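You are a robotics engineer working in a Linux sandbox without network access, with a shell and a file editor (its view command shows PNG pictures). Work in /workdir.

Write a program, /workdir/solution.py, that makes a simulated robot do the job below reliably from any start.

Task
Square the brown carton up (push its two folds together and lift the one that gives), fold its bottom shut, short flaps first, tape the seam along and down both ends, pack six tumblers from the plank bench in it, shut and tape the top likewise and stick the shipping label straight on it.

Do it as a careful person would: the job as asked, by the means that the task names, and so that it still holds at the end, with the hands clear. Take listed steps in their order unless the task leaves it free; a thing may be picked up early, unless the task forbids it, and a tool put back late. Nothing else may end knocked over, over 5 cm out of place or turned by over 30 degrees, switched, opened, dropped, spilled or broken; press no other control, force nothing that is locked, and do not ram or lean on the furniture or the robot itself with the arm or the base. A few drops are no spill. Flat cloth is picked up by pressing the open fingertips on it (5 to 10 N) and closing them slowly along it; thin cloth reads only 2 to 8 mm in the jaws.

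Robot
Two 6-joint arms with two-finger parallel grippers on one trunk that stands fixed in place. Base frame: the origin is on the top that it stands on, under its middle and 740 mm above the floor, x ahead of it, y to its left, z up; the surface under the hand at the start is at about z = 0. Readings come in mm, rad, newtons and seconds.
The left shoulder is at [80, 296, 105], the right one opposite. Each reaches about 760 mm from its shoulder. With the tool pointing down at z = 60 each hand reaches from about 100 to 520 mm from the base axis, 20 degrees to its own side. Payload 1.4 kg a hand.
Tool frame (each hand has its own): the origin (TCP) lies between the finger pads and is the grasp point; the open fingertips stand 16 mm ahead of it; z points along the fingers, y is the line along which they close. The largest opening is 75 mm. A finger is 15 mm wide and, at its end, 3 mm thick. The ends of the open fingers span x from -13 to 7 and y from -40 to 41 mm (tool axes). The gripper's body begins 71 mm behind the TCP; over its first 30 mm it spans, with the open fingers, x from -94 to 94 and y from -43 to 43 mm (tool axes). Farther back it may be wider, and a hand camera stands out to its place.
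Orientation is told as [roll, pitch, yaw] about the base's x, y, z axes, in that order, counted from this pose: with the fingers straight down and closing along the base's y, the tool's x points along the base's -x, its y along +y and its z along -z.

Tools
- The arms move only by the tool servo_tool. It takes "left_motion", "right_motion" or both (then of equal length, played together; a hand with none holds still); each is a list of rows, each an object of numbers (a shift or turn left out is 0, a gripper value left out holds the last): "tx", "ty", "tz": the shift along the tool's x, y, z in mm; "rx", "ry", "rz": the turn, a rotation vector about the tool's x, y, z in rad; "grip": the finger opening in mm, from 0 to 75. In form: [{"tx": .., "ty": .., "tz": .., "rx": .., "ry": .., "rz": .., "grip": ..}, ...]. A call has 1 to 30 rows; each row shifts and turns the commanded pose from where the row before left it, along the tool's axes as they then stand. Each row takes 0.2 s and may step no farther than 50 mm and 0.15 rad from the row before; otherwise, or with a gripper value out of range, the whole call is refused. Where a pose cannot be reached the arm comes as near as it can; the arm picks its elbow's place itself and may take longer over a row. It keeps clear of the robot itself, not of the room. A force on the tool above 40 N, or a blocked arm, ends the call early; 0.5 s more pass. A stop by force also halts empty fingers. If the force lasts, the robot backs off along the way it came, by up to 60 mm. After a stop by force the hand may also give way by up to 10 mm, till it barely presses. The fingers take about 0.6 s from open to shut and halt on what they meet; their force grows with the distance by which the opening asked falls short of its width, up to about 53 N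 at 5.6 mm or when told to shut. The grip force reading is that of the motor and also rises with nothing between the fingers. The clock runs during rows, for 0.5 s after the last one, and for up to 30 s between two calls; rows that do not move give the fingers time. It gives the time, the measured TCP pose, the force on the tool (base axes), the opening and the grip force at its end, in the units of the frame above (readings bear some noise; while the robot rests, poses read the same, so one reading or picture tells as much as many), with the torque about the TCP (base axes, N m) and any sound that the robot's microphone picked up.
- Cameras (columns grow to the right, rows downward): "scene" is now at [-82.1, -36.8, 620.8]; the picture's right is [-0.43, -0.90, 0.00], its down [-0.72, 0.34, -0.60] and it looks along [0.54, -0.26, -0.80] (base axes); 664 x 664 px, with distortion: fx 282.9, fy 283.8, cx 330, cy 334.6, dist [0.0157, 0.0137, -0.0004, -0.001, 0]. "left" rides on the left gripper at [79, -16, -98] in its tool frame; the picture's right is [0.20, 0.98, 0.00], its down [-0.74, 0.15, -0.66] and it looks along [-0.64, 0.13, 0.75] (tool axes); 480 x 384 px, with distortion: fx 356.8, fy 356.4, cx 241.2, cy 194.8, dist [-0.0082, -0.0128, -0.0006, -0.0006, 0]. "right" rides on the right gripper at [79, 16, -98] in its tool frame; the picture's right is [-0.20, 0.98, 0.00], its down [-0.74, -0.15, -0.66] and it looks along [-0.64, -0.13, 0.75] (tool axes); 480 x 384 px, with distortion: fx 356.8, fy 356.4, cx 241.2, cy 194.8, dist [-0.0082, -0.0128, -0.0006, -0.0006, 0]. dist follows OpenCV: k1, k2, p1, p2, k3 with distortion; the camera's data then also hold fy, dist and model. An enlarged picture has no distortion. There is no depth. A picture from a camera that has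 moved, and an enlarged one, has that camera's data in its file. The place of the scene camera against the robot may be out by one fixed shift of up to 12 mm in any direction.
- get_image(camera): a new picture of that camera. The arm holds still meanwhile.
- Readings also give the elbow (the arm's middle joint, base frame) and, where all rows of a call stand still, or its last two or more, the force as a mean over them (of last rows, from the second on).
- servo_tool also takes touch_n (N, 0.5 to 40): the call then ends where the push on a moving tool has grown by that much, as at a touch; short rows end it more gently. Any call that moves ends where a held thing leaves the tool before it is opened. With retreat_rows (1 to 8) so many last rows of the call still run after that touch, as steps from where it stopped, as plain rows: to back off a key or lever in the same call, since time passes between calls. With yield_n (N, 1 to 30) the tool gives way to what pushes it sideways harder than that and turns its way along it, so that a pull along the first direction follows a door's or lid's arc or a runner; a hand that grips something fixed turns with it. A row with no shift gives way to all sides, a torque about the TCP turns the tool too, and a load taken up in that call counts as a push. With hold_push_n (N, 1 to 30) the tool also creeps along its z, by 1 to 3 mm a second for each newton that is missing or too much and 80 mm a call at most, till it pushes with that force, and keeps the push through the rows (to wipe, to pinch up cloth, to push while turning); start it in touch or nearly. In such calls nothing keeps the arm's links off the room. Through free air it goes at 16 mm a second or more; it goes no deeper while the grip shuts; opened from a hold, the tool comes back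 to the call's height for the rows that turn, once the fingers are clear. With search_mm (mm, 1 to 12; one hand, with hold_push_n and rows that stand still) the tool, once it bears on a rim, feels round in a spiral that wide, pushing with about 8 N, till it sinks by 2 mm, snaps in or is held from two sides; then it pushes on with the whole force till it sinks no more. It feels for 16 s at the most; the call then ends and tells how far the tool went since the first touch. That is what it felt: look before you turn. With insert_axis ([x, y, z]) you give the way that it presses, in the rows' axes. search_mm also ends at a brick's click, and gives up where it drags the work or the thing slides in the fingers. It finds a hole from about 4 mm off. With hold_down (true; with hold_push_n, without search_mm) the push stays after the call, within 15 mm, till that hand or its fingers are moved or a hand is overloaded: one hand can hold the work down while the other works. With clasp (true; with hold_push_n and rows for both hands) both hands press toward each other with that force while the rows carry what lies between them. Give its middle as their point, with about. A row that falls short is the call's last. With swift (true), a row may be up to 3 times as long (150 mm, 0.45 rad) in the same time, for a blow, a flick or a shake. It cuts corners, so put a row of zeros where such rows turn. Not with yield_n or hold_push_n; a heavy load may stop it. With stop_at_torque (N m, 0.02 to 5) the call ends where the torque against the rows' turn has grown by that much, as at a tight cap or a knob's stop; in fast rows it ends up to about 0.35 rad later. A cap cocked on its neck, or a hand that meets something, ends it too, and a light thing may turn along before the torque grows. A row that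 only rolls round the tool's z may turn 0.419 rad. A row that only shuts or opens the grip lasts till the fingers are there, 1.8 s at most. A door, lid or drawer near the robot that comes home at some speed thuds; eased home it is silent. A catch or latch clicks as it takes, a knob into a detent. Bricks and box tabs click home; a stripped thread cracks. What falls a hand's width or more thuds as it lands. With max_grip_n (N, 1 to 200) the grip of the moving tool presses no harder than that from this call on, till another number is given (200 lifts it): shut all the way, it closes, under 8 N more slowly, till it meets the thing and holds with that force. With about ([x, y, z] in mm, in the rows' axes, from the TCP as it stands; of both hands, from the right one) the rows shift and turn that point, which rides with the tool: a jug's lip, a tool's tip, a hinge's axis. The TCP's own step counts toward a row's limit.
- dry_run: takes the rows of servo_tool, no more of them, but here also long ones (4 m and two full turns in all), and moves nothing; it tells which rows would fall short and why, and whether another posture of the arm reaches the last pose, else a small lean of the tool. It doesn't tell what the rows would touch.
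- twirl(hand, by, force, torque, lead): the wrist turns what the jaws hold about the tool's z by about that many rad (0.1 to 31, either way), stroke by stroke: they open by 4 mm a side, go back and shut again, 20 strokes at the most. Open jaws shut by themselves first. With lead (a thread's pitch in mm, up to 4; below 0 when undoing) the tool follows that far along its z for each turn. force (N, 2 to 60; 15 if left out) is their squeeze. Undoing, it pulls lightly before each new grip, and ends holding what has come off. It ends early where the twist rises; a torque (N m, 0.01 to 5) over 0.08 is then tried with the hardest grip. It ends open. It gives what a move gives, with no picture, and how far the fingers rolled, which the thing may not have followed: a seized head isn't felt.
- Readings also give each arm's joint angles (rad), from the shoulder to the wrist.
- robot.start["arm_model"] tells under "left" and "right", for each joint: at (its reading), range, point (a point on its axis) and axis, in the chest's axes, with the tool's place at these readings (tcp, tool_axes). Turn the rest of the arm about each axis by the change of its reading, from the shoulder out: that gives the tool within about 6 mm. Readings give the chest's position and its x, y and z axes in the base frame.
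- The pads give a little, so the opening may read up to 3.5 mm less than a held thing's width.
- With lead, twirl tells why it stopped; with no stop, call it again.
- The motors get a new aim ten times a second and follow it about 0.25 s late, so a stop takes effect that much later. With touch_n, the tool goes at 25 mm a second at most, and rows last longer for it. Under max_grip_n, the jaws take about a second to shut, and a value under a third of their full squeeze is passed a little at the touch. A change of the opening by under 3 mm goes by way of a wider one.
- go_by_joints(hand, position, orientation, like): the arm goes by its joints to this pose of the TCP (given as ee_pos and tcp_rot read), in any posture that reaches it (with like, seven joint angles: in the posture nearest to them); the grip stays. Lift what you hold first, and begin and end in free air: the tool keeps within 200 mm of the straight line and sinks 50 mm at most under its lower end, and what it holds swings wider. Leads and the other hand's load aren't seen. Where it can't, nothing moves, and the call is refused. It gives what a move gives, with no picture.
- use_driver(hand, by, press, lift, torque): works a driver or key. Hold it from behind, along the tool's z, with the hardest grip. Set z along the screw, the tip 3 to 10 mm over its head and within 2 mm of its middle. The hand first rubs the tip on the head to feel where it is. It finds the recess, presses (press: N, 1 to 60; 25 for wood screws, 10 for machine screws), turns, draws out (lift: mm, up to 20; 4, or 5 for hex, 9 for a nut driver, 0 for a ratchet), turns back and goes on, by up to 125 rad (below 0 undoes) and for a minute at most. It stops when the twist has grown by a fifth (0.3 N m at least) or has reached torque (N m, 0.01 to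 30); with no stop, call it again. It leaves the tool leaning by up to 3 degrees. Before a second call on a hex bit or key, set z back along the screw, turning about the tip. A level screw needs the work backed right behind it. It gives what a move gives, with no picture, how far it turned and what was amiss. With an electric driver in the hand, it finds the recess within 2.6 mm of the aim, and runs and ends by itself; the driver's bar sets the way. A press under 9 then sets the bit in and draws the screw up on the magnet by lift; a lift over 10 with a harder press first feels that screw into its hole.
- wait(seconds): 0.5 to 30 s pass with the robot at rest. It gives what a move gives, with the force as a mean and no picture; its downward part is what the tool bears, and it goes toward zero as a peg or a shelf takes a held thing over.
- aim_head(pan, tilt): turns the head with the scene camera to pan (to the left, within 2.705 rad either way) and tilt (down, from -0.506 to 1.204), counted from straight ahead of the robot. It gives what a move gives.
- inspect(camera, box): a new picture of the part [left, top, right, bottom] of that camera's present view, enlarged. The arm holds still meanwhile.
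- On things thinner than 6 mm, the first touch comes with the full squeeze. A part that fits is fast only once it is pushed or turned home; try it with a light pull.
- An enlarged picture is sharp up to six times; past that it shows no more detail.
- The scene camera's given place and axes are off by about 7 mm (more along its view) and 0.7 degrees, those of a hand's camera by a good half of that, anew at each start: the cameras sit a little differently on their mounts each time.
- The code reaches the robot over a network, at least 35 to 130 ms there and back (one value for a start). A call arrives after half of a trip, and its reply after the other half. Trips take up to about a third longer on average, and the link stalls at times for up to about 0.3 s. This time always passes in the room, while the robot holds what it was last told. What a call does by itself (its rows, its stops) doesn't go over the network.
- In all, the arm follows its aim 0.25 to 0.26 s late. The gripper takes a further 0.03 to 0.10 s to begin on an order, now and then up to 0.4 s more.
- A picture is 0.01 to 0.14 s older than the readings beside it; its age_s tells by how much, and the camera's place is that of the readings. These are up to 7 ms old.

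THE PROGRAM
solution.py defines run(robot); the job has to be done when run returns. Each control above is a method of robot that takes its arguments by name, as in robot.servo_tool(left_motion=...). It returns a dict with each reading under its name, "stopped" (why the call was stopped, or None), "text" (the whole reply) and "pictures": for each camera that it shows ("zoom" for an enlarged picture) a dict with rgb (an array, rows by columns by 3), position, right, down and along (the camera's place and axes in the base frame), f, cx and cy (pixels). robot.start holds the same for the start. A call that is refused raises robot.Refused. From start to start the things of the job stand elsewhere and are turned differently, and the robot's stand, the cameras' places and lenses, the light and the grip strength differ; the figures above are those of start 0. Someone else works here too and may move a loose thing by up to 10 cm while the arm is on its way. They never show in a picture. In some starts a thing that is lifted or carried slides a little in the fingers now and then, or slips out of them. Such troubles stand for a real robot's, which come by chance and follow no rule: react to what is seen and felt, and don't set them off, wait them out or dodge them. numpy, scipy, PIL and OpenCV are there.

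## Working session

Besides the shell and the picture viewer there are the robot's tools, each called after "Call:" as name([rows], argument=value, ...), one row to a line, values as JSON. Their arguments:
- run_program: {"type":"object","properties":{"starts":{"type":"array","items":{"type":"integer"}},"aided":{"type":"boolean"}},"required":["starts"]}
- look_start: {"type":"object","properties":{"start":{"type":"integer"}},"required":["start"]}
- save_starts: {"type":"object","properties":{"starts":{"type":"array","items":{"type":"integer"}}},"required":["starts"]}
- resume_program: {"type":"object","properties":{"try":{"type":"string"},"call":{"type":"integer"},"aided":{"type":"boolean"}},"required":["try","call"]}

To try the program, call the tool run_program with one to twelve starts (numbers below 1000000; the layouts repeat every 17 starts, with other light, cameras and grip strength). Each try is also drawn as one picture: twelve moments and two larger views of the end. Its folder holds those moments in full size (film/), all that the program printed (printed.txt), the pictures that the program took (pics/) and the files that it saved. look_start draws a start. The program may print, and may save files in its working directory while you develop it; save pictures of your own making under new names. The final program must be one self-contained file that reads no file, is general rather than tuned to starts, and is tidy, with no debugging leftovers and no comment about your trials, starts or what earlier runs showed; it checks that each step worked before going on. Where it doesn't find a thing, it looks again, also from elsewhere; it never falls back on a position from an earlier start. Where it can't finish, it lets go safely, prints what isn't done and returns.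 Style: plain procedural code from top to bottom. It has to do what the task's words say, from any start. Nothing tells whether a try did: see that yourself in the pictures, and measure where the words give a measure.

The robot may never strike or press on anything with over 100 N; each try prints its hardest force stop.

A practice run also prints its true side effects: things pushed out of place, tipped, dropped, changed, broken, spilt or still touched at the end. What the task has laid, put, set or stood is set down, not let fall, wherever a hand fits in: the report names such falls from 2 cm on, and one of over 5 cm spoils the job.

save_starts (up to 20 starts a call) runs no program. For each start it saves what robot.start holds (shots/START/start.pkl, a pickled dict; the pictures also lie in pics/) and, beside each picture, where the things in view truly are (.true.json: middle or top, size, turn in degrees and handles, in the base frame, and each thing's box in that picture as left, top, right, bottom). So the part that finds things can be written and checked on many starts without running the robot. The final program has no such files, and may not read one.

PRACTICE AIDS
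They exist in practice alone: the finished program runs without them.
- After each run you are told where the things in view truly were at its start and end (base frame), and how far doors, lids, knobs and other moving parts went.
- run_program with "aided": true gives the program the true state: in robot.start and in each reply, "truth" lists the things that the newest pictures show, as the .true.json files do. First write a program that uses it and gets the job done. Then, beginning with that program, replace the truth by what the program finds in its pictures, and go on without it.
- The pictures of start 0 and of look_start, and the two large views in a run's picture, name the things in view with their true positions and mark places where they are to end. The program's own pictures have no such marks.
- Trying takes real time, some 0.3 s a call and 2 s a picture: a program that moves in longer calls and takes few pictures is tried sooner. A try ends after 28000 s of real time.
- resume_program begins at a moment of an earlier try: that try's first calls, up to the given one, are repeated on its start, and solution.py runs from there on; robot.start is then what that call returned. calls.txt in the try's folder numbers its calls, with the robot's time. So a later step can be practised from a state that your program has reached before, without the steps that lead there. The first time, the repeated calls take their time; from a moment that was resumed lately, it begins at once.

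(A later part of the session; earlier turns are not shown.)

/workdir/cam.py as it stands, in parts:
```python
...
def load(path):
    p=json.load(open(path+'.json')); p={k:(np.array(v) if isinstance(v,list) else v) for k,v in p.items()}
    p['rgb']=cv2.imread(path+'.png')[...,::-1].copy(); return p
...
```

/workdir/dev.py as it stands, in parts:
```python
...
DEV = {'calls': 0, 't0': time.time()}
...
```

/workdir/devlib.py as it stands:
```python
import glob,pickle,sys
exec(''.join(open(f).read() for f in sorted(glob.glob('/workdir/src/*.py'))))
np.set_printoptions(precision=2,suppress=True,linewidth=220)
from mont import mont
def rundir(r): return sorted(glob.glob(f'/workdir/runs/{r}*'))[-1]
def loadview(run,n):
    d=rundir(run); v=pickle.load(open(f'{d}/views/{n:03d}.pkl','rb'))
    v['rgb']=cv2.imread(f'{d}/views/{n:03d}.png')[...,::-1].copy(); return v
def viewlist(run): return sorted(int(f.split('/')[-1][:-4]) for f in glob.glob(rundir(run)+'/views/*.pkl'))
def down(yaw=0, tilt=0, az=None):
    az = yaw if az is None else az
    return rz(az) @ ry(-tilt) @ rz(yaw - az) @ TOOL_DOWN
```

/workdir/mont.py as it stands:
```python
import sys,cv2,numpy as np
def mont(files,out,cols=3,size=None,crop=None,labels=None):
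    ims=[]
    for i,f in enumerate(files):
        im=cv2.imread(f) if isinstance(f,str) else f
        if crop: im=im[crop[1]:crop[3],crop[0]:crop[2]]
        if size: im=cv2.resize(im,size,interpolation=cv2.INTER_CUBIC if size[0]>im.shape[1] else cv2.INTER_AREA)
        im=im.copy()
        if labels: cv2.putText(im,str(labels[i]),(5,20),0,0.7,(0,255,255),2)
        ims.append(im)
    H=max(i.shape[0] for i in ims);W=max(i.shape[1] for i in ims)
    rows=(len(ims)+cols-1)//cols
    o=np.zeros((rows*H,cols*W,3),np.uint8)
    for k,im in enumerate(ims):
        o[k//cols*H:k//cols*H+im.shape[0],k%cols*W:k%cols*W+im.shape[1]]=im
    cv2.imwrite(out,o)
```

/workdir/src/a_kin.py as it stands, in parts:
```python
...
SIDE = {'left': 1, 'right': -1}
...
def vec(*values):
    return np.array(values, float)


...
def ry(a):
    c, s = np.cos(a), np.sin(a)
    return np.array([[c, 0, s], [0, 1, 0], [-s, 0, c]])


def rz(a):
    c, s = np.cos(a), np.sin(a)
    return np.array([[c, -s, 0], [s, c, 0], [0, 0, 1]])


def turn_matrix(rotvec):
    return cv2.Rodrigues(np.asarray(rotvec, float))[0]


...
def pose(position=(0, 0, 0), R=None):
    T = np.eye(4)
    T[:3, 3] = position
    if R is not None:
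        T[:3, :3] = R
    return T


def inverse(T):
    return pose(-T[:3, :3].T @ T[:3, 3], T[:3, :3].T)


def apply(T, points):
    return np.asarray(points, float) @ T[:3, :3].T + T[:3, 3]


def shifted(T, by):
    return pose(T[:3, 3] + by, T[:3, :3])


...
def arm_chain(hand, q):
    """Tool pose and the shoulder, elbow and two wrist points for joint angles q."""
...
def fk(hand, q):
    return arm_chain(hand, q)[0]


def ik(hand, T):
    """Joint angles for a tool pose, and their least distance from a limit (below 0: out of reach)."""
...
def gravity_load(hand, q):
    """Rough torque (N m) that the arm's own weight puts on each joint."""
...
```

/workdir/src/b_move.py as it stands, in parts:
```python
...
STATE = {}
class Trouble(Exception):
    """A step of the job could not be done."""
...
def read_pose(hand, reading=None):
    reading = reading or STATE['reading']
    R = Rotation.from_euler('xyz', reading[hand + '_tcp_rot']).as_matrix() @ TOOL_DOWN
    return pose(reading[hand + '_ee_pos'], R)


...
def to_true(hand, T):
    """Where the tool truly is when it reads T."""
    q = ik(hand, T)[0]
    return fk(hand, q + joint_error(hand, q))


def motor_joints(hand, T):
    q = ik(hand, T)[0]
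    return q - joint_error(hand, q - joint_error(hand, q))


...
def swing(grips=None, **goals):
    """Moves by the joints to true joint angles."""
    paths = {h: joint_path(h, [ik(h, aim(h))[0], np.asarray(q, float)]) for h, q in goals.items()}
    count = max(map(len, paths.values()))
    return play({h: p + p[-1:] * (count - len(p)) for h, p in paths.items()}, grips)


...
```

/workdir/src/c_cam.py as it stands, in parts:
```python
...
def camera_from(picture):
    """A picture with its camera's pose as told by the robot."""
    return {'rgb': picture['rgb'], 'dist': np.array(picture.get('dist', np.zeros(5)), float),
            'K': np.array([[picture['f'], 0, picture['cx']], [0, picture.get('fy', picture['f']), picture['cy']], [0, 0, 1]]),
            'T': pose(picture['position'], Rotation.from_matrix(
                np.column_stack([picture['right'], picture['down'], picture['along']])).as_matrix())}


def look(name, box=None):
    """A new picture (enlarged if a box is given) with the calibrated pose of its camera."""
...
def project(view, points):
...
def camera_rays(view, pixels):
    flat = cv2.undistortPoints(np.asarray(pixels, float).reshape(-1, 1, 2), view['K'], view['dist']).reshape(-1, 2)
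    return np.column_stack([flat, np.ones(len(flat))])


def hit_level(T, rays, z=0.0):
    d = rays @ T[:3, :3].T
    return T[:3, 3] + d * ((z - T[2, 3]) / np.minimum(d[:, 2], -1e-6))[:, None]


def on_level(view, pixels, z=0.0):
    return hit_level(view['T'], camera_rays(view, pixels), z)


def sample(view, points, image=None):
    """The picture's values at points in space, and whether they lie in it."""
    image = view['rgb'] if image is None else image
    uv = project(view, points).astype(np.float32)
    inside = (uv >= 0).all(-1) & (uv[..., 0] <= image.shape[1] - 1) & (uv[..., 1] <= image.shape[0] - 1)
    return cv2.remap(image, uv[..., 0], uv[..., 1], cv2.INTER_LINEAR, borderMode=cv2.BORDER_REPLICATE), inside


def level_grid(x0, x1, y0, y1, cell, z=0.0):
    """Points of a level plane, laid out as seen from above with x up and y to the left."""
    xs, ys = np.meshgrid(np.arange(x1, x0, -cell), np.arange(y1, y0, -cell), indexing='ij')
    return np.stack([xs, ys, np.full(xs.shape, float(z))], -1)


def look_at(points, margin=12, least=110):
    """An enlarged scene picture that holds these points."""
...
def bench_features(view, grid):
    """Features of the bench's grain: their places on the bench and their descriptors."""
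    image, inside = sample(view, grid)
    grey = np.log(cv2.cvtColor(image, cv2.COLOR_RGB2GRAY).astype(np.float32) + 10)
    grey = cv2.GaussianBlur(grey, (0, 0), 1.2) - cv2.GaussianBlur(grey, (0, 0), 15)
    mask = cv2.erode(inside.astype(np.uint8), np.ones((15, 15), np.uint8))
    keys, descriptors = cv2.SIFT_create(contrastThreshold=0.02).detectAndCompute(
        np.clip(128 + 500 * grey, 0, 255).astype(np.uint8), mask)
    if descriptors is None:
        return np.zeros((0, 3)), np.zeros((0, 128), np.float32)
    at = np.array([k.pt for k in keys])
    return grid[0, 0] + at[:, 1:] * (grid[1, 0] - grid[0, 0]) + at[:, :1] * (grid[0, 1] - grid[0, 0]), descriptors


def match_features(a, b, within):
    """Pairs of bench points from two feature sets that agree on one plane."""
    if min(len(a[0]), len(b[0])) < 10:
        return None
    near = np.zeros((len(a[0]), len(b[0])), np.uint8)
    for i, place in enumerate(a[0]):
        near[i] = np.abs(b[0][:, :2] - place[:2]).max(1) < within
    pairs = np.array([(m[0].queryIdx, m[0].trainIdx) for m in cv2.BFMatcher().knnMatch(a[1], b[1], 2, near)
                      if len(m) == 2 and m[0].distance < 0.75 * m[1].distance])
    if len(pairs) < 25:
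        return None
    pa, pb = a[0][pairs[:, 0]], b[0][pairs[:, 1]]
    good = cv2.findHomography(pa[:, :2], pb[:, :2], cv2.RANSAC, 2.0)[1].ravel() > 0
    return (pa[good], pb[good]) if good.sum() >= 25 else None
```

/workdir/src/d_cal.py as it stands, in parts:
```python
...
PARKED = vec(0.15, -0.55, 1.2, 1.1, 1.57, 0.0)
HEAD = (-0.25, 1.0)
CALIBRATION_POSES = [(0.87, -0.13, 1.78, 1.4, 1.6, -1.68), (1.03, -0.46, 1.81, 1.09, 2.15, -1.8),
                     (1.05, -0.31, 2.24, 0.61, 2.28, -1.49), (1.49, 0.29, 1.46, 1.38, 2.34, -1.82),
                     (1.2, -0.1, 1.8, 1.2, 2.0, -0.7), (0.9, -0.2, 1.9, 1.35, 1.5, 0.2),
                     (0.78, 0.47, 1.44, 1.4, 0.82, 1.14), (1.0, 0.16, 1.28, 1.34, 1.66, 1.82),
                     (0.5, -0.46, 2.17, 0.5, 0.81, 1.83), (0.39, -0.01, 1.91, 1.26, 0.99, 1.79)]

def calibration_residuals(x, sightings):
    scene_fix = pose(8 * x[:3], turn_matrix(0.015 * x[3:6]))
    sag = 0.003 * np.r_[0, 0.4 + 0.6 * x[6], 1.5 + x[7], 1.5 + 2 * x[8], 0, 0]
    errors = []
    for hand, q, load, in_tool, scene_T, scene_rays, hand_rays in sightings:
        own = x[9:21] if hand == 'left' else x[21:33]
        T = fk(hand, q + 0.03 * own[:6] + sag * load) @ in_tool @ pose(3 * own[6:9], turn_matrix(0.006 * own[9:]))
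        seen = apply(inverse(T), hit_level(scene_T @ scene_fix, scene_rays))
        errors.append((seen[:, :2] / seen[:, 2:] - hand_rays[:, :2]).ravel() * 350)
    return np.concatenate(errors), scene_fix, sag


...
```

View /workdir/v/a.png

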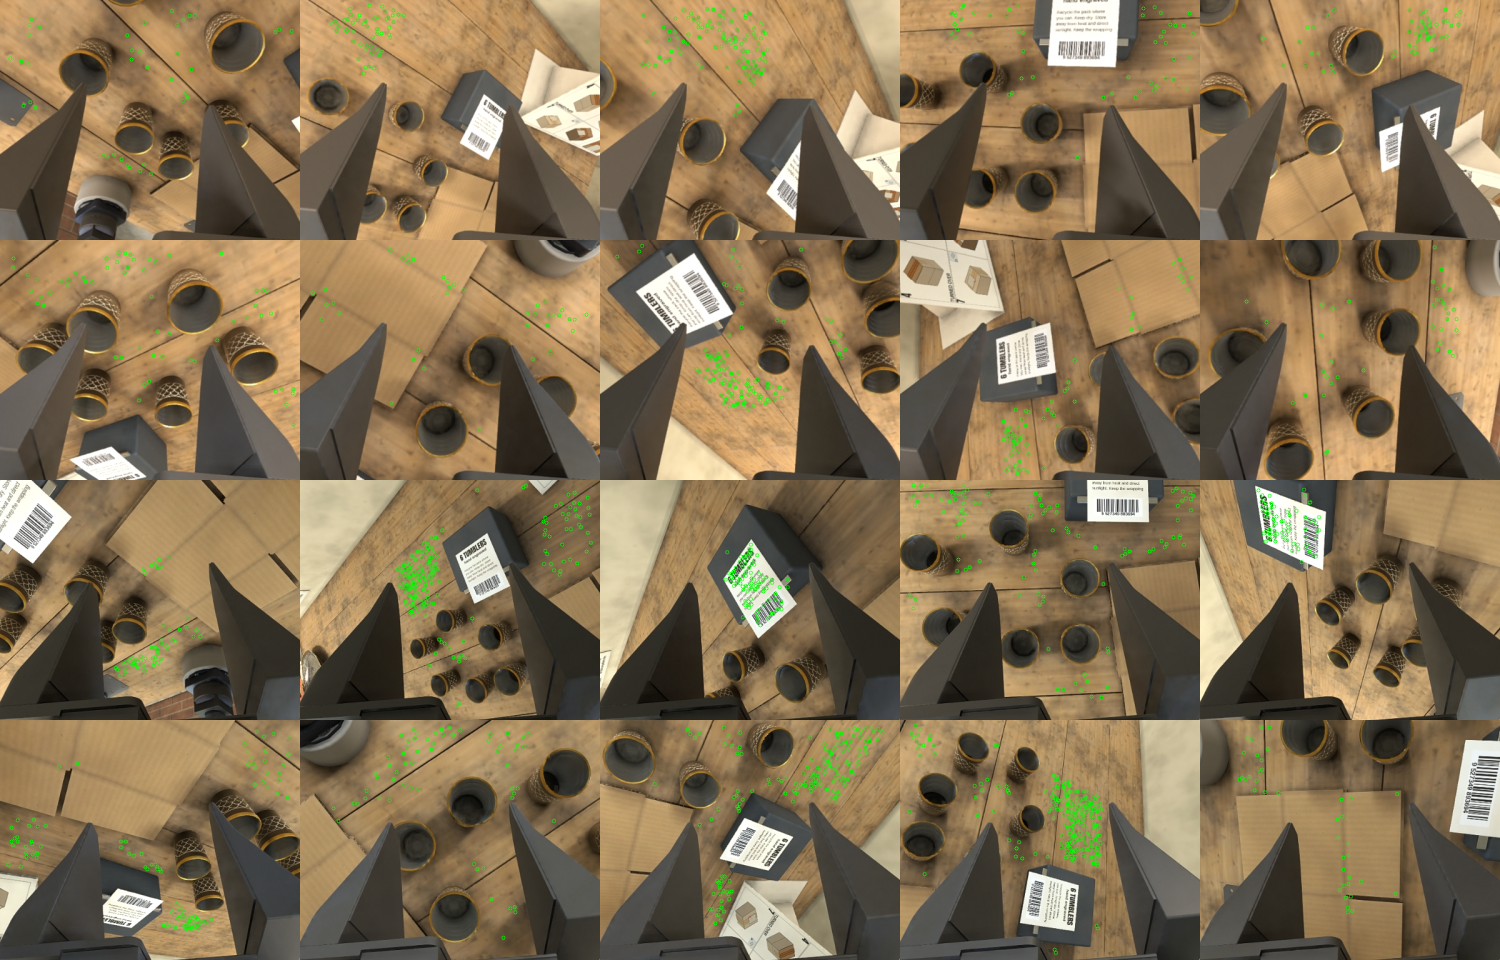

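```bash
cd /workdir; python3 - <<'E'
s=open('src/c_cam.py').read()
s=s.replace("""    mask = cv2.erode(inside.astype(np.uint8), np.ones((15, 15), np.uint8))
""","""    soft = cv2.GaussianBlur(image, (0, 0), 3).astype(np.float32)
    brown = soft[..., 0] > 1.3 * soft[..., 2] + 5
    mask = cv2.erode((inside & brown).astype(np.uint8), np.ones((13, 13), np.uint8))
""")
s=s.replace("""if len(m) == 2 and m[0].distance < 0.75 * m[1].distance])""","""if m and m[0].distance < (0.75 * m[1].distance if len(m) == 2 else 260)])""")
s=s.replace("len(pairs) < 25","len(pairs) < 20").replace("good.sum() >= 25","good.sum() >= 20")
open('src/c_cam.py','w').write(s)
s=open('src/d_cal.py').read()
s=s[:s.index('def calibration_residuals')]+'''def calibrated_poses(x, scene_T, hand_views):
    """The cameras' poses for a guess x of all errors, each in units of its usual size."""
    fix = {'scene_fix': pose(8 * x[:3], turn_matrix(0.015 * x[3:6])), 'offset': {}, 'mount': {},
           'sag': 0.003 * np.r_[0, 0.4 + 0.6 * x[6], 1.5 + x[7], 1.5 + 2 * x[8], 0, 0]}
    for hand, own in (('left', x[9:21]), ('right', x[21:33])):
        fix['offset'][hand] = 0.03 * own[:6]
        fix['mount'][hand] = pose(3 * own[6:9], turn_matrix(0.006 * own[9:]))
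    poses = [fk(v['hand'], v['q'] + fix['offset'][v['hand']] + fix['sag'] * v['load']) @ v['in_tool'] @ fix['mount'][v['hand']]
             for v in hand_views]
    return fix, scene_T @ fix['scene_fix'], poses


def calibration_errors(x, scene_T, hand_views):
    _, scene, poses = calibrated_poses(x, scene_T, hand_views)
    errors = []
    for view, T in zip(hand_views, poses):
        seen = apply(inverse(T), hit_level(scene, view['scene_rays']))
        errors.append((seen[:, :2] / seen[:, 2:] - view['rays'][:, :2] / view['rays'][:, 2:]).ravel() * 350)
    return np.concatenate(errors)


def solve_calibration(tiles, hand_views):
    scene_T, x = tiles[0]['T'], np.zeros(33)
    grid = level_grid(40, 580, -350, 330, 1.0)
    for within, scales in ((110, (20, 3)), (6, (1.5,))):
        _, scene, poses = calibrated_poses(x, scene_T, hand_views)
        places, descriptors = [], []
        for tile, (x0, x1, y0, y1) in zip(tiles, BENCH_TILES):
            found = bench_features(tile | {'T': scene}, level_grid(x0 - 15, x1 + 15, y0 - 15, y1 + 15, 1.0))
            own = ((found[0][:, :2] >= [x0, y0]) & (found[0][:, :2] < [x1, y1])).all(1)
            places.append(found[0][own])
            descriptors.append(found[1][own])
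        bench = np.vstack(places), np.vstack(descriptors)
        useful = []
        for view, T in zip(hand_views, poses):
            pairs = match_features(bench_features(view | {'T': T}, grid), bench, within)
            if pairs is not None:
                some = np.linspace(0, len(pairs[0]) - 1, min(70, len(pairs[0]))).astype(int)
                useful.append(view | {'rays': apply(inverse(T), pairs[0][some]),
                                      'scene_rays': apply(inverse(scene), pairs[1][some])})
        if min(sum(v['hand'] == hand for v in useful) for hand in SIDE) < 5:
            raise Trouble('the hand cameras do not make out the bench')
        for scale in scales:
            def cost(x):
                e = calibration_errors(x, scene_T, useful)
                return np.r_[np.sign(e) * scale * np.sqrt(np.log1p((e / scale) ** 2)) / 3, x]
            x = least_squares(cost, x, max_nfev=20).x
        spread = np.median(np.abs(calibration_errors(x, scene_T, useful)))
        print('calibration', len(useful), spread, x.round(1))  # DEV
    if spread > 2:
        raise Trouble('the cameras do not agree with the arms')
    return calibrated_poses(x, scene_T, hand_views)[0]


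def calibrate():
    """Finds the joints' offsets and the cameras' true places from the bench's grain, seen by all cameras."""
    swing(left=PARKED, right=PARKED)
    STATE['robot'].aim_head(pan=HEAD[0], tilt=HEAD[1])
    overview = STATE['overview'] = look('scene')
    tiles = [look_at(level_grid(x0 - 15, x1 + 15, y0 - 15, y1 + 15, 10)) for x0, x1, y0, y1 in BENCH_TILES]
    hand_views = []
    for hand in SIDE:
        for goal in CALIBRATION_POSES:
            swing(**{hand: goal})
            q = ik(hand, read_pose(hand))[0]
            hand_views.append(look(hand) | {'hand': hand, 'q': q, 'load': gravity_load(hand, q)})
        swing(**{hand: PARKED})
    STATE.update(solve_calibration(tiles, hand_views))
    overview['T'] = overview['T'] @ STATE['scene_fix']
'''
s=s.replace("HEAD = (-0.25, 1.0)\n","HEAD = (-0.25, 1.0)\nBENCH_TILES = [(60, 300, -330, -10), (60, 300, -10, 310), (300, 580, -330, -10), (300, 580, -10, 310)]\n")
open('src/d_cal.py','w').write(s)
E
cat > t.py <<'E'
from devlib import *
import time
L=viewlist('008'); V=[loadview('008',n) for n in L]
H=[]
for v in V[5:25]:
    h=v['name']; q=ik(h,v['hands'][h])[0]; H.append(v|{'hand':h,'q':q,'load':gravity_load(h,q)})
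t=time.time(); fix=solve_calibration(V[1:5],H); print(time.time()-t)
st,_=pickle.load(open(rundir('008')+'/mark_cal.pkl','rb'))
old=dict(st); st.update(fix); st['overview']['T']=V[0]['T']@fix['scene_fix']
pickle.dump((st,_),open(rundir('008')+'/mark_cal2.pkl','wb'))
v=loadview('008',L[-1]); STATE.update(old); T=fk('left',motor_joints('left',v['hands']['left'])); STATE.update(fix); print(to_true('left',T))
v=V[26]; v['T']=st['overview']['T']
im=v['rgb'][...,::-1].copy()
for t in v['truth']:
    if t['name']=='tumbler':
        a=np.linspace(0,6.28,12); P=np.c_[t['centre'][0]+24*np.cos(a),t['centre'][1]+24*np.sin(a),58+0*a]
        for u in project(v,P): cv2.circle(im,tuple(u.round().astype(int)),1,(0,255,0),-1)
cv2.imwrite('v/a.png',im)
E
python3 t.py
```

```text
calibration 20 0.6061381519098588 [ 1.4  0.7  0.4  0.4 -1.7 -3.2 -0.3 -1.5  0.5 -1.7  0.6  0.   4.   0.8 -0.7  0.3 -1.4 -0.1 -1.3  0.2  0.3  1.9  0.2 -0.4 -0.1  0.4 -0.6  1.1 -0.3 -2.1 -0.1 -0.9 -1.3]
calibration 20 0.603355622233033 [ 1.4  0.6  0.5  0.3 -1.7 -3.1 -0.3 -1.5  0.6 -1.7  0.7 -0.1  4.   0.8 -0.7  0.  -1.4 -0.1 -1.1  0.5  0.6  1.9  0.2 -0.4 -0.1  0.4 -0.5  1.1 -0.4 -2.  -0.2 -0.8 -1.3]
23.180652141571045
[[ -1.    -0.     0.03 402.92]
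 [ -0.     1.     0.   330.95]
 [ -0.03   0.    -1.    12.48]
 [  0.     0.     0.     1.  ]]
```

View /workdir/v/a.png

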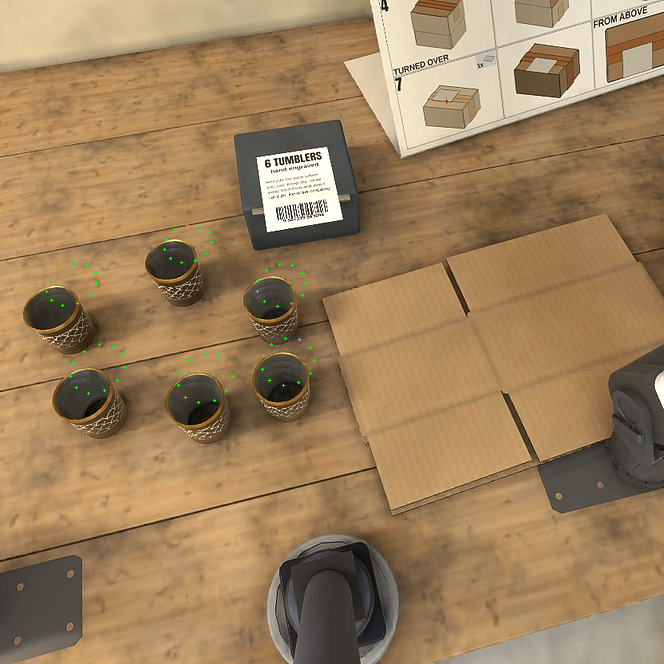

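```bash
cd /workdir; cat > t.py <<'E'
from devlib import *
L=viewlist('008'); V=[loadview('008',n) for n in L]
v=V[26]; st,_=pickle.load(open(rundir('008')+'/mark_cal2.pkl','rb'))
T0=V[0]['T']; 
px=np.array([[271,297],[172,259],[195,397],[54,308],[81,395],[281,373]],float)
P=np.array([[269,6,58],[337,95,58],[184,84,58],[309,208,58],[212,179,58],[186,9,58]],float)
for T in (T0,st['overview']['T']):
    v['T']=T; print((on_level(v,px,58)-P)[:,:2].T)
v['T']=T0
print(on_level(v,[[323,297],[604,214],[394,512],[444,262]],12))
print(on_level(v,[[70,573],[73,637],[20,587],[16,640],[559,495],[601,484]],2))
v['T']=st['overview']['T']
print(on_level(v,[[70,573],[73,637],[20,587],[16,640],[559,495],[601,484]],2))
print(T0, v['K'])
E
python3 t.py
```

```text
[[-4.59 -3.52 -5.79 -5.28 -6.84 -3.68]
 [ 6.6   8.24 10.04 10.09 13.75  6.89]]
[[-12.4  -16.99 -17.33 -24.94 -24.1  -10.95]
 [ 11.41  15.73   9.28  14.49  13.14   7.28]]
[[ 279.49  -38.1    12.  ]
 [ 308.9  -372.51   12.  ]
 [  48.75  -56.48   12.  ]
 [ 290.63 -175.12   12.  ]]
[[  70.25  223.21    2.  ]
 [  20.21  220.42    2.  ]
 [  69.39  264.02    2.  ]
 [  29.37  265.27    2.  ]
 [  28.58 -205.68    2.  ]
 [  28.33 -246.62    2.  ]]
[[  53.21  214.86    2.  ]
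 [   3.9   209.39    2.  ]
 [  50.16  255.04    2.  ]
 [  10.55  254.09    2.  ]
 [  35.12 -211.6     2.  ]
 [  37.09 -252.25    2.  ]]
[[ -0.25  -0.82   0.52 -81.8 ]
 [ -0.97   0.21  -0.13 -19.8 ]
 [ -0.    -0.54  -0.84 614.8 ]
 [  0.     0.     0.     1.  ]] [[660.    0.  390. ]
 [  0.  660.  270.7]
 [  0.    0.    1. ]]
```

```bash
cd /workdir; cat > t2.py <<'E'
from devlib import *
L=viewlist('008'); V=[loadview('008',n) for n in L]
H=[]
for v in V[5:25]:
    h=v['name']; q=ik(h,v['hands'][h])[0]; H.append(v|{'hand':h,'q':q,'load':gravity_load(h,q)})
_ce=calibration_errors; keep={}
def calibration_errors(x,T,u): keep['u']=u; return _ce(x,T,u)
import devlib; devlib.calibration_errors=calibration_errors
solve_calibration(V[1:5],H)
pickle.dump(([{k:w for k,w in u.items() if k!='rgb'} for u in keep['u']],V[0]['T'],{k:w for k,w in V[26].items() if k!='rgb'}),open('v/u.pkl','wb'))
E
python3 t2.py >/dev/null; cat > t.py <<'E'
from devlib import *
U,T0,vz=pickle.load(open('v/u.pkl','rb'))
px=np.array([[271,297],[172,259],[195,397],[54,308],[81,395],[281,373]],float)
P=np.array([[269,6,58],[337,95,58],[184,84,58],[309,208,58],[212,179,58],[186,9,58]],float)
tr=camera_rays(vz,px)
for u in U: u['rays']=u['rays'][::2]; u['scene_rays']=u['scene_rays'][::2]
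def err(x,use):
    sc=T0@pose(8*x[:3],turn_matrix(0.015*x[3:6])); sag=0.003 * np.r_[0, 0.4 + 0.6 * x[6], 1.5 + x[7], 1.5 + 2 * x[8], 0, 0]
    E=[]
    for v in U:
        h=v['hand']; o=x[9:33] if h=='left' else x[33:57]
        q=v['q']+0.03*o[:6]+sag*v['load']
        if 's' in use: q=q+0.01*o[18:24]*(v['q']-[0.9,0,1.7,1.1,1.57,0])
        T=fk(h,q)@v['in_tool']@pose(3*o[6:9],turn_matrix(0.006*o[9:12]))
        if 'b' in use:
            b=pose([60,300*SIDE[h],0]); T=b@pose(5*o[12:15],turn_matrix(0.01*o[15:18]))@inverse(b)@T
        s=apply(inverse(T),hit_level(sc,v['scene_rays']))
        E.append((s[:,:2]/s[:,2:]-v['rays'][:,:2]/v['rays'][:,2:]).ravel()*350)
    return np.concatenate(E),(hit_level(sc,tr,58)-P)[:,:2].ravel()
for use in ('','t','tb','ts','tbs'):
    def cost(x):
        e,t=err(x,use); return np.r_[np.sign(e)*1.5*np.sqrt(np.log1p((e/1.5)**2))/2,x,t*3*('t' in use)]
    s=least_squares(cost,np.zeros(57),max_nfev=25); x=s.x; e,t=err(x,use)
    print(use,s.cost,np.median(abs(e)),t.round(1)); print(x[:9]);print(x[9:33]);print(x[33:])
E
python3 t.py
```

```text
 159.86671155384116 0.5797222695679329 [-12.4  11.4 -16.9  15.8 -17.3   9.3 -24.9  14.5 -24.1  13.2 -10.9   7.3]
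[ 1.42  0.61  0.47  0.33 -1.71 -3.14 -0.3  -1.54  0.6 ]
[-1.7   0.69 -0.05  4.02  0.84 -0.66  0.08 -1.41 -0.06 -1.21  0.44  0.54 -0.    0.   -0.    0.    0.   -0.    0.   -0.    0.    0.   -0.   -0.  ]
[ 1.9   0.2  -0.39 -0.13  0.44 -0.56  1.19 -0.36 -2.07 -0.18 -0.9  -1.35  0.    0.    0.    0.    0.    0.    0.    0.    0.    0.    0.    0.  ]
t 502.8559436789651 1.0790538271598225 [ 0.  -0.7  0.5 -0.3 -0.2  0.3 -1.2 -0.7 -1.8  2.2  2.  -1. ]
[ 1.34  0.69  2.34  1.07 -0.78  0.09 -0.1  -0.98 -0.15]
[-1.02  3.69 -3.1   4.01  1.76 -1.7   0.57 -2.13 -0.24 -1.36  0.57  0.85 -0.    0.    0.   -0.   -0.   -0.   -0.   -0.   -0.   -0.   -0.   -0.  ]
[ 0.32 -0.05 -0.31 -0.28  0.51 -0.45  1.02  0.11 -1.75  0.1  -0.53 -0.96  0.    0.    0.    0.    0.    0.    0.    0.    0.    0.    0.    0.  ]
tb 222.29548381873798 0.5071220012485133 [-0.3 -0.8  0.4 -0.9 -0.1  0.9 -0.8 -1.2 -1.3  2.6  1.8 -0.5]
[ 0.72  0.56  2.05  0.9  -0.2   0.28 -0.12 -0.98  0.26]
[ 0.08  0.26 -0.16  4.11  0.72 -0.72  0.37 -0.89 -0.04 -0.83  0.21  0.28  6.15 -0.62 -0.7   1.3  -1.42 -0.03  0.    0.   -0.   -0.   -0.   -0.  ]
[-0.06  0.17 -0.46 -0.19  0.4  -0.64  0.65  0.11 -1.81  0.13 -0.55 -0.86 -0.85  0.37 -0.53  0.09 -1.34 -0.02  0.    0.    0.    0.    0.    0.  ]
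ts 428.339046505818 0.8951543036524207 [ 0.1 -0.6  0.4 -0.3 -0.1  0.2 -1.4 -0.9 -1.9  2.   2.1 -0.9]
[ 1.26  0.77  2.4   1.14 -0.73  0.04 -0.55  0.21 -0.5 ]
[-0.92  3.21 -2.9   3.44  1.75 -1.79  0.1  -1.45 -0.51 -1.12  1.46  1.77  0.   -0.   -0.   -0.    0.    0.   -5.7  -1.72 -0.86  0.76 -0.59 -0.28]
[ 0.34  0.15 -0.63 -0.62  0.54 -0.48  0.96  0.25 -2.27 -0.4  -0.42 -0.84 -0.   -0.   -0.    0.   -0.    0.   -0.04  0.11 -0.49  0.49  0.61 -0.13]
tbs 202.03058439336633 0.49470668250147926 [-0.4 -0.7  0.3 -0.8  0.   0.8 -0.8 -1.3 -1.1  2.4  1.9 -0.4]
[ 0.89  0.57  2.29  0.88 -0.39  0.33 -0.43  0.48  0.46]
[ 0.06  0.31 -0.21  3.34  0.76 -0.81  0.46 -0.74 -0.27 -0.97  0.11  0.2   5.87 -0.43  0.05  1.51 -1.27 -0.02 -0.09 -0.9  -1.55  0.08  0.47 -0.14]
[-0.05  0.08 -0.75 -0.46  0.4  -0.65  0.6   0.28 -1.7   0.24 -0.51 -0.82 -0.62  0.72 -0.44  0.35 -1.56 -0.02  0.11  0.38 -0.13  0.73 -0.13 -0.19]
```

```bash
cd /workdir; cat > t.py <<'E'
from devlib import *
ims=[]
for n,yc in ((5,300),(4,-300)):
    v=loadview('008',n); x=vec(0.72,0.56,2.05,0.9,-0.2,0.28)
    v['T']=v['T']@pose(8*x[:3],turn_matrix(0.015*x[3:6]))
    g=level_grid(-20,140,yc-120,yc+120,0.4,2)
    im=sample(v,g)[0][...,::-1].copy()
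    for xx in (35,60,85):
        for yy in (-80,-40,0,40,80): cv2.circle(im,(int((120-yy)/0.4),int((140-xx)/0.4)),2,(0,255,0),-1)
    ims.append(im)
    im=v['rgb'][...,::-1].copy(); a=np.linspace(0,6.28,30)
    for z in (2,64,105):
        for u in project(v,np.c_[60+33*np.cos(a),yc+33*np.sin(a),z+0*a]): cv2.circle(im,tuple(u.astype(int)),1,(0,255,0),-1)
    ims.append(im)
mont([ims[1],ims[3],ims[0],ims[2]],'v/a.png',2)
E
python3 t.py
```

```text
(no output)
```

View /workdir/v/a.png

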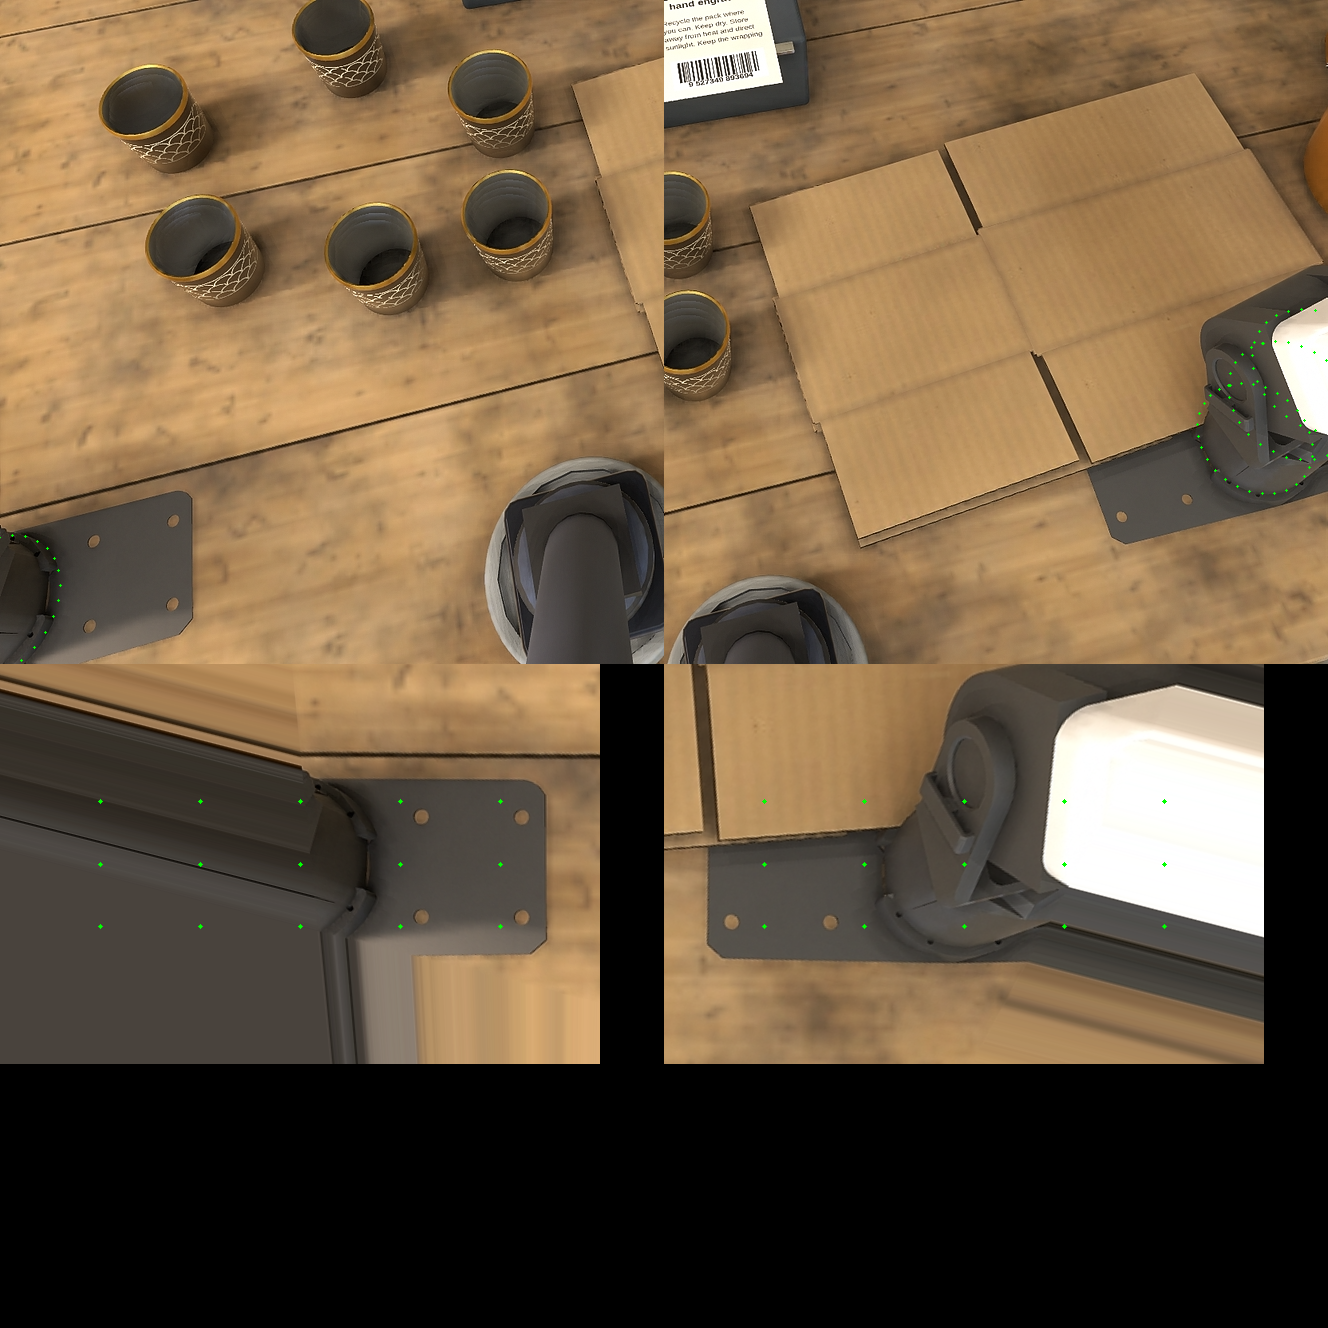

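```bash
cd /workdir; cat > t.py <<'E'
from devlib import *
U,T0,vz=pickle.load(open('v/u.pkl','rb'))
px=np.array([[271,297],[172,259],[195,397],[54,308],[81,395],[281,373]],float)
P=np.array([[269,6,58],[337,95,58],[184,84,58],[309,208,58],[212,179,58],[186,9,58]],float)
tr=camera_rays(vz,px)
v5=loadview('008',5); v4=loadview('008',4)
hr=np.r_[camera_rays(v5,[[173.5,520.5],[172.5,604],[94,541],[90,626.5]]),camera_rays(v4,[[1121.5-664,516.5],[1187-664,499]])]
HP=np.array([[80,210,1],[40,210,1],[80,250,1],[40,250,1],[40,-210,1],[40,-250,1]])
for u in U: u['rays']=u['rays'][::2]; u['scene_rays']=u['scene_rays'][::2]
def err(x,use):
    sc=T0@pose(8*x[:3],turn_matrix(0.015*x[3:6])); sag=0.003 * np.r_[0, 0.4 + 0.6 * x[6], 1.5 + x[7], 1.5 + 2 * x[8], 0, 0]
    E=[]
    for v in U:
        h=v['hand']; o=x[9:33] if h=='left' else x[33:57]
        q=v['q']; s=15*o[12:15]
        if 'i' in use: q=ik(h,shifted(fk(h,q),s))[0]
        q=q+0.04*o[:6]+sag*v['load']
        T=fk(h,q)
        if 'b' in use: T=shifted(T,s)
        if 'r' in use: T=shifted(T,rz(-SIDE[h]*q[0])@s)
        if 'w' in use: T=shifted(T,rz(-SIDE[h]*q[0])@ry(q[1]+q[2]+q[3])@s)
        if 'o' in use: T=T@pose(s)
        T=T@v['in_tool']@pose(3*o[6:9],turn_matrix(0.006*o[9:12]))
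        s=apply(inverse(T),hit_level(sc,v['scene_rays']))
        E.append((s[:,:2]/s[:,2:]-v['rays'][:,:2]/v['rays'][:,2:]).ravel()*350)
    return np.concatenate(E),np.r_[(hit_level(sc,tr,58)-P)[:,:2].ravel(),2*(hit_level(sc,hr,1)-HP)[:,:2].ravel()]
for use in ('b','i','r','w','o'):
    def cost(x):
        e,t=err(x,use); return np.r_[np.sign(e)*1.5*np.sqrt(np.log1p((e/1.5)**2))/2,x,t]
    s=least_squares(cost,np.zeros(57),max_nfev=25); x=s.x; e,t=err(x,use)
    print(use,s.cost,np.median(abs(e)),t.round(1)); print(x[:9]);print(x[9:24]);print(x[33:48])
E
python3 t.py
```

```text
b 165.13511882868843 0.6038842691917004 [ 1.4 -1.2  0.7 -1.5  1.5  0.2 -1.1 -2.5 -0.5  1.5  3.9 -1.1 -0.4  0.3 -0.6  0.4 -0.6  0.4 -1.1  0.2 -0.2  0.6 -0.1  0.4]
[ 0.21 -0.33  2.19  0.39  0.2  -0.25  0.35 -1.09  0.08]
[ 0.04 -0.05 -0.11  3.29  0.61 -0.5   0.18 -0.83  0.06 -1.28  0.39  0.39  2.13 -0.42 -0.46]
[ 0.12 -0.3  -0.28  0.07  0.34 -0.48  0.84  0.1  -1.99 -0.29 -0.73 -1.02  0.02  0.13 -0.31]
i 163.41208087533653 0.5924636509475008 [ 1.3 -1.   0.4 -1.4  1.5  0.4 -1.5 -2.6 -0.7  1.5  3.9 -0.9 -0.5  0.2 -0.5  0.3 -0.6  0.1 -1.  -0.  -0.2  0.7 -0.1  0.4]
[-0.03 -0.34  2.18  0.38  0.37 -0.32  0.51 -0.52 -0.  ]
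[ 0.1  -0.16 -0.46  3.43  0.94 -0.47  0.12 -0.98  0.58 -0.84  0.64  0.61  2.16 -0.47 -0.5 ]
[ 0.13 -0.28 -0.61  0.17  0.34 -0.48  0.78  0.04 -1.95 -0.34 -0.65 -0.92  0.02  0.12 -0.34]
r 316.3391876448154 0.6865915568371312 [ 1.3 -1.   0.6 -1.3  1.3  0.4 -1.4 -2.4 -0.8  1.6  3.7 -0.9 -0.8  0.3 -1.   0.4 -1.   0.3 -1.4  0.1 -0.5  0.7 -0.5  0.4]
[ 0.09 -0.23  2.14  0.47  0.28 -0.28  0.59 -0.16  0.19]
[-0.45 -0.39  0.02  3.36  0.83 -0.92 -0.05 -0.9   0.83 -0.09  1.33  1.37  2.15  0.8  -0.12]
[ 0.14 -0.36 -0.67  0.12  0.38 -0.5   0.68 -0.   -1.69 -0.16 -0.59 -0.81  0.12  0.08 -0.26]
w 350.0228597715993 0.7680958614710083 [ 1.5 -1.1  1.2 -1.   1.2  0.3 -0.8 -1.8 -0.7  1.8  3.6 -1.1 -1.   0.3 -1.3  0.1 -1.2  0.4 -1.8 -0.  -0.4  0.9 -0.3  0.8]
[ 0.38  0.1   2.07  0.76  0.06 -0.21  0.24 -0.04  0.37]
[-0.33  0.05  0.15  2.86  0.59 -0.86  0.4  -0.78  0.82  0.25  0.8   0.74 -1.88  1.08 -0.3 ]
[ 0.09 -0.49 -0.43  0.02  0.38 -0.53  0.82  0.02 -1.93 -0.14 -0.83 -1.08 -0.25  0.11  0.23]
o 416.3226861188339 0.8976478369483718 [ 1.6 -0.9  1.1 -0.9  1.2  0.4 -1.  -1.8 -0.8  1.9  3.7 -1.  -1.2  0.2 -1.4  0.1 -1.5  0.3 -2.  -0.2 -0.2  0.6 -0.   0.4]
[ 0.29  0.05  2.06  0.73  0.12 -0.27  0.13 -0.72  0.05]
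[-1.29  2.02 -2.47  3.23  0.98 -1.84  0.03 -0.14  0.07  0.42  0.85  1.16  0.06  0.11  0.58]
[ 0.16  0.03 -0.46 -0.1   0.36 -0.48  0.03  0.05 -0.12 -0.29 -0.87 -0.86  0.21  0.25 -0.23]
```

```bash
cd /workdir; cat > t.py <<'E'
from devlib import *
import json
ims=[]
for s in (2,1,10):
    d=pickle.load(open(f'shots/{s}/start.pkl','rb')); v=camera_from(d['pictures']['scene'])
    if s==2:
        x=vec(0.21,-0.33,2.19,0.39,0.2,-0.25); v['T']=v['T']@pose(8*x[:3],turn_matrix(0.015*x[3:6]))
    k=3; im=cv2.resize(v['rgb'][...,::-1],None,fx=k,fy=k,interpolation=cv2.INTER_CUBIC)
    im=(255*(im/255.)**0.6).astype(np.uint8)
    T,pts=arm_chain('left',np.delete(d['left_joint angles'],2))
    for u in project(v,np.vstack([[[60,300,0],[60,300,64]],pts,apply(T,[[-3,38,16],[-3,-38,16]])])): cv2.circle(im,tuple(((u+0.5)*k).astype(int)),4,(0,255,0),-1)
    ims.append(im[200:1400,0:850])
mont(ims[:2],'v/a.png',2,size=(637,900))
E
python3 t.py
```

```text
(no output)
```

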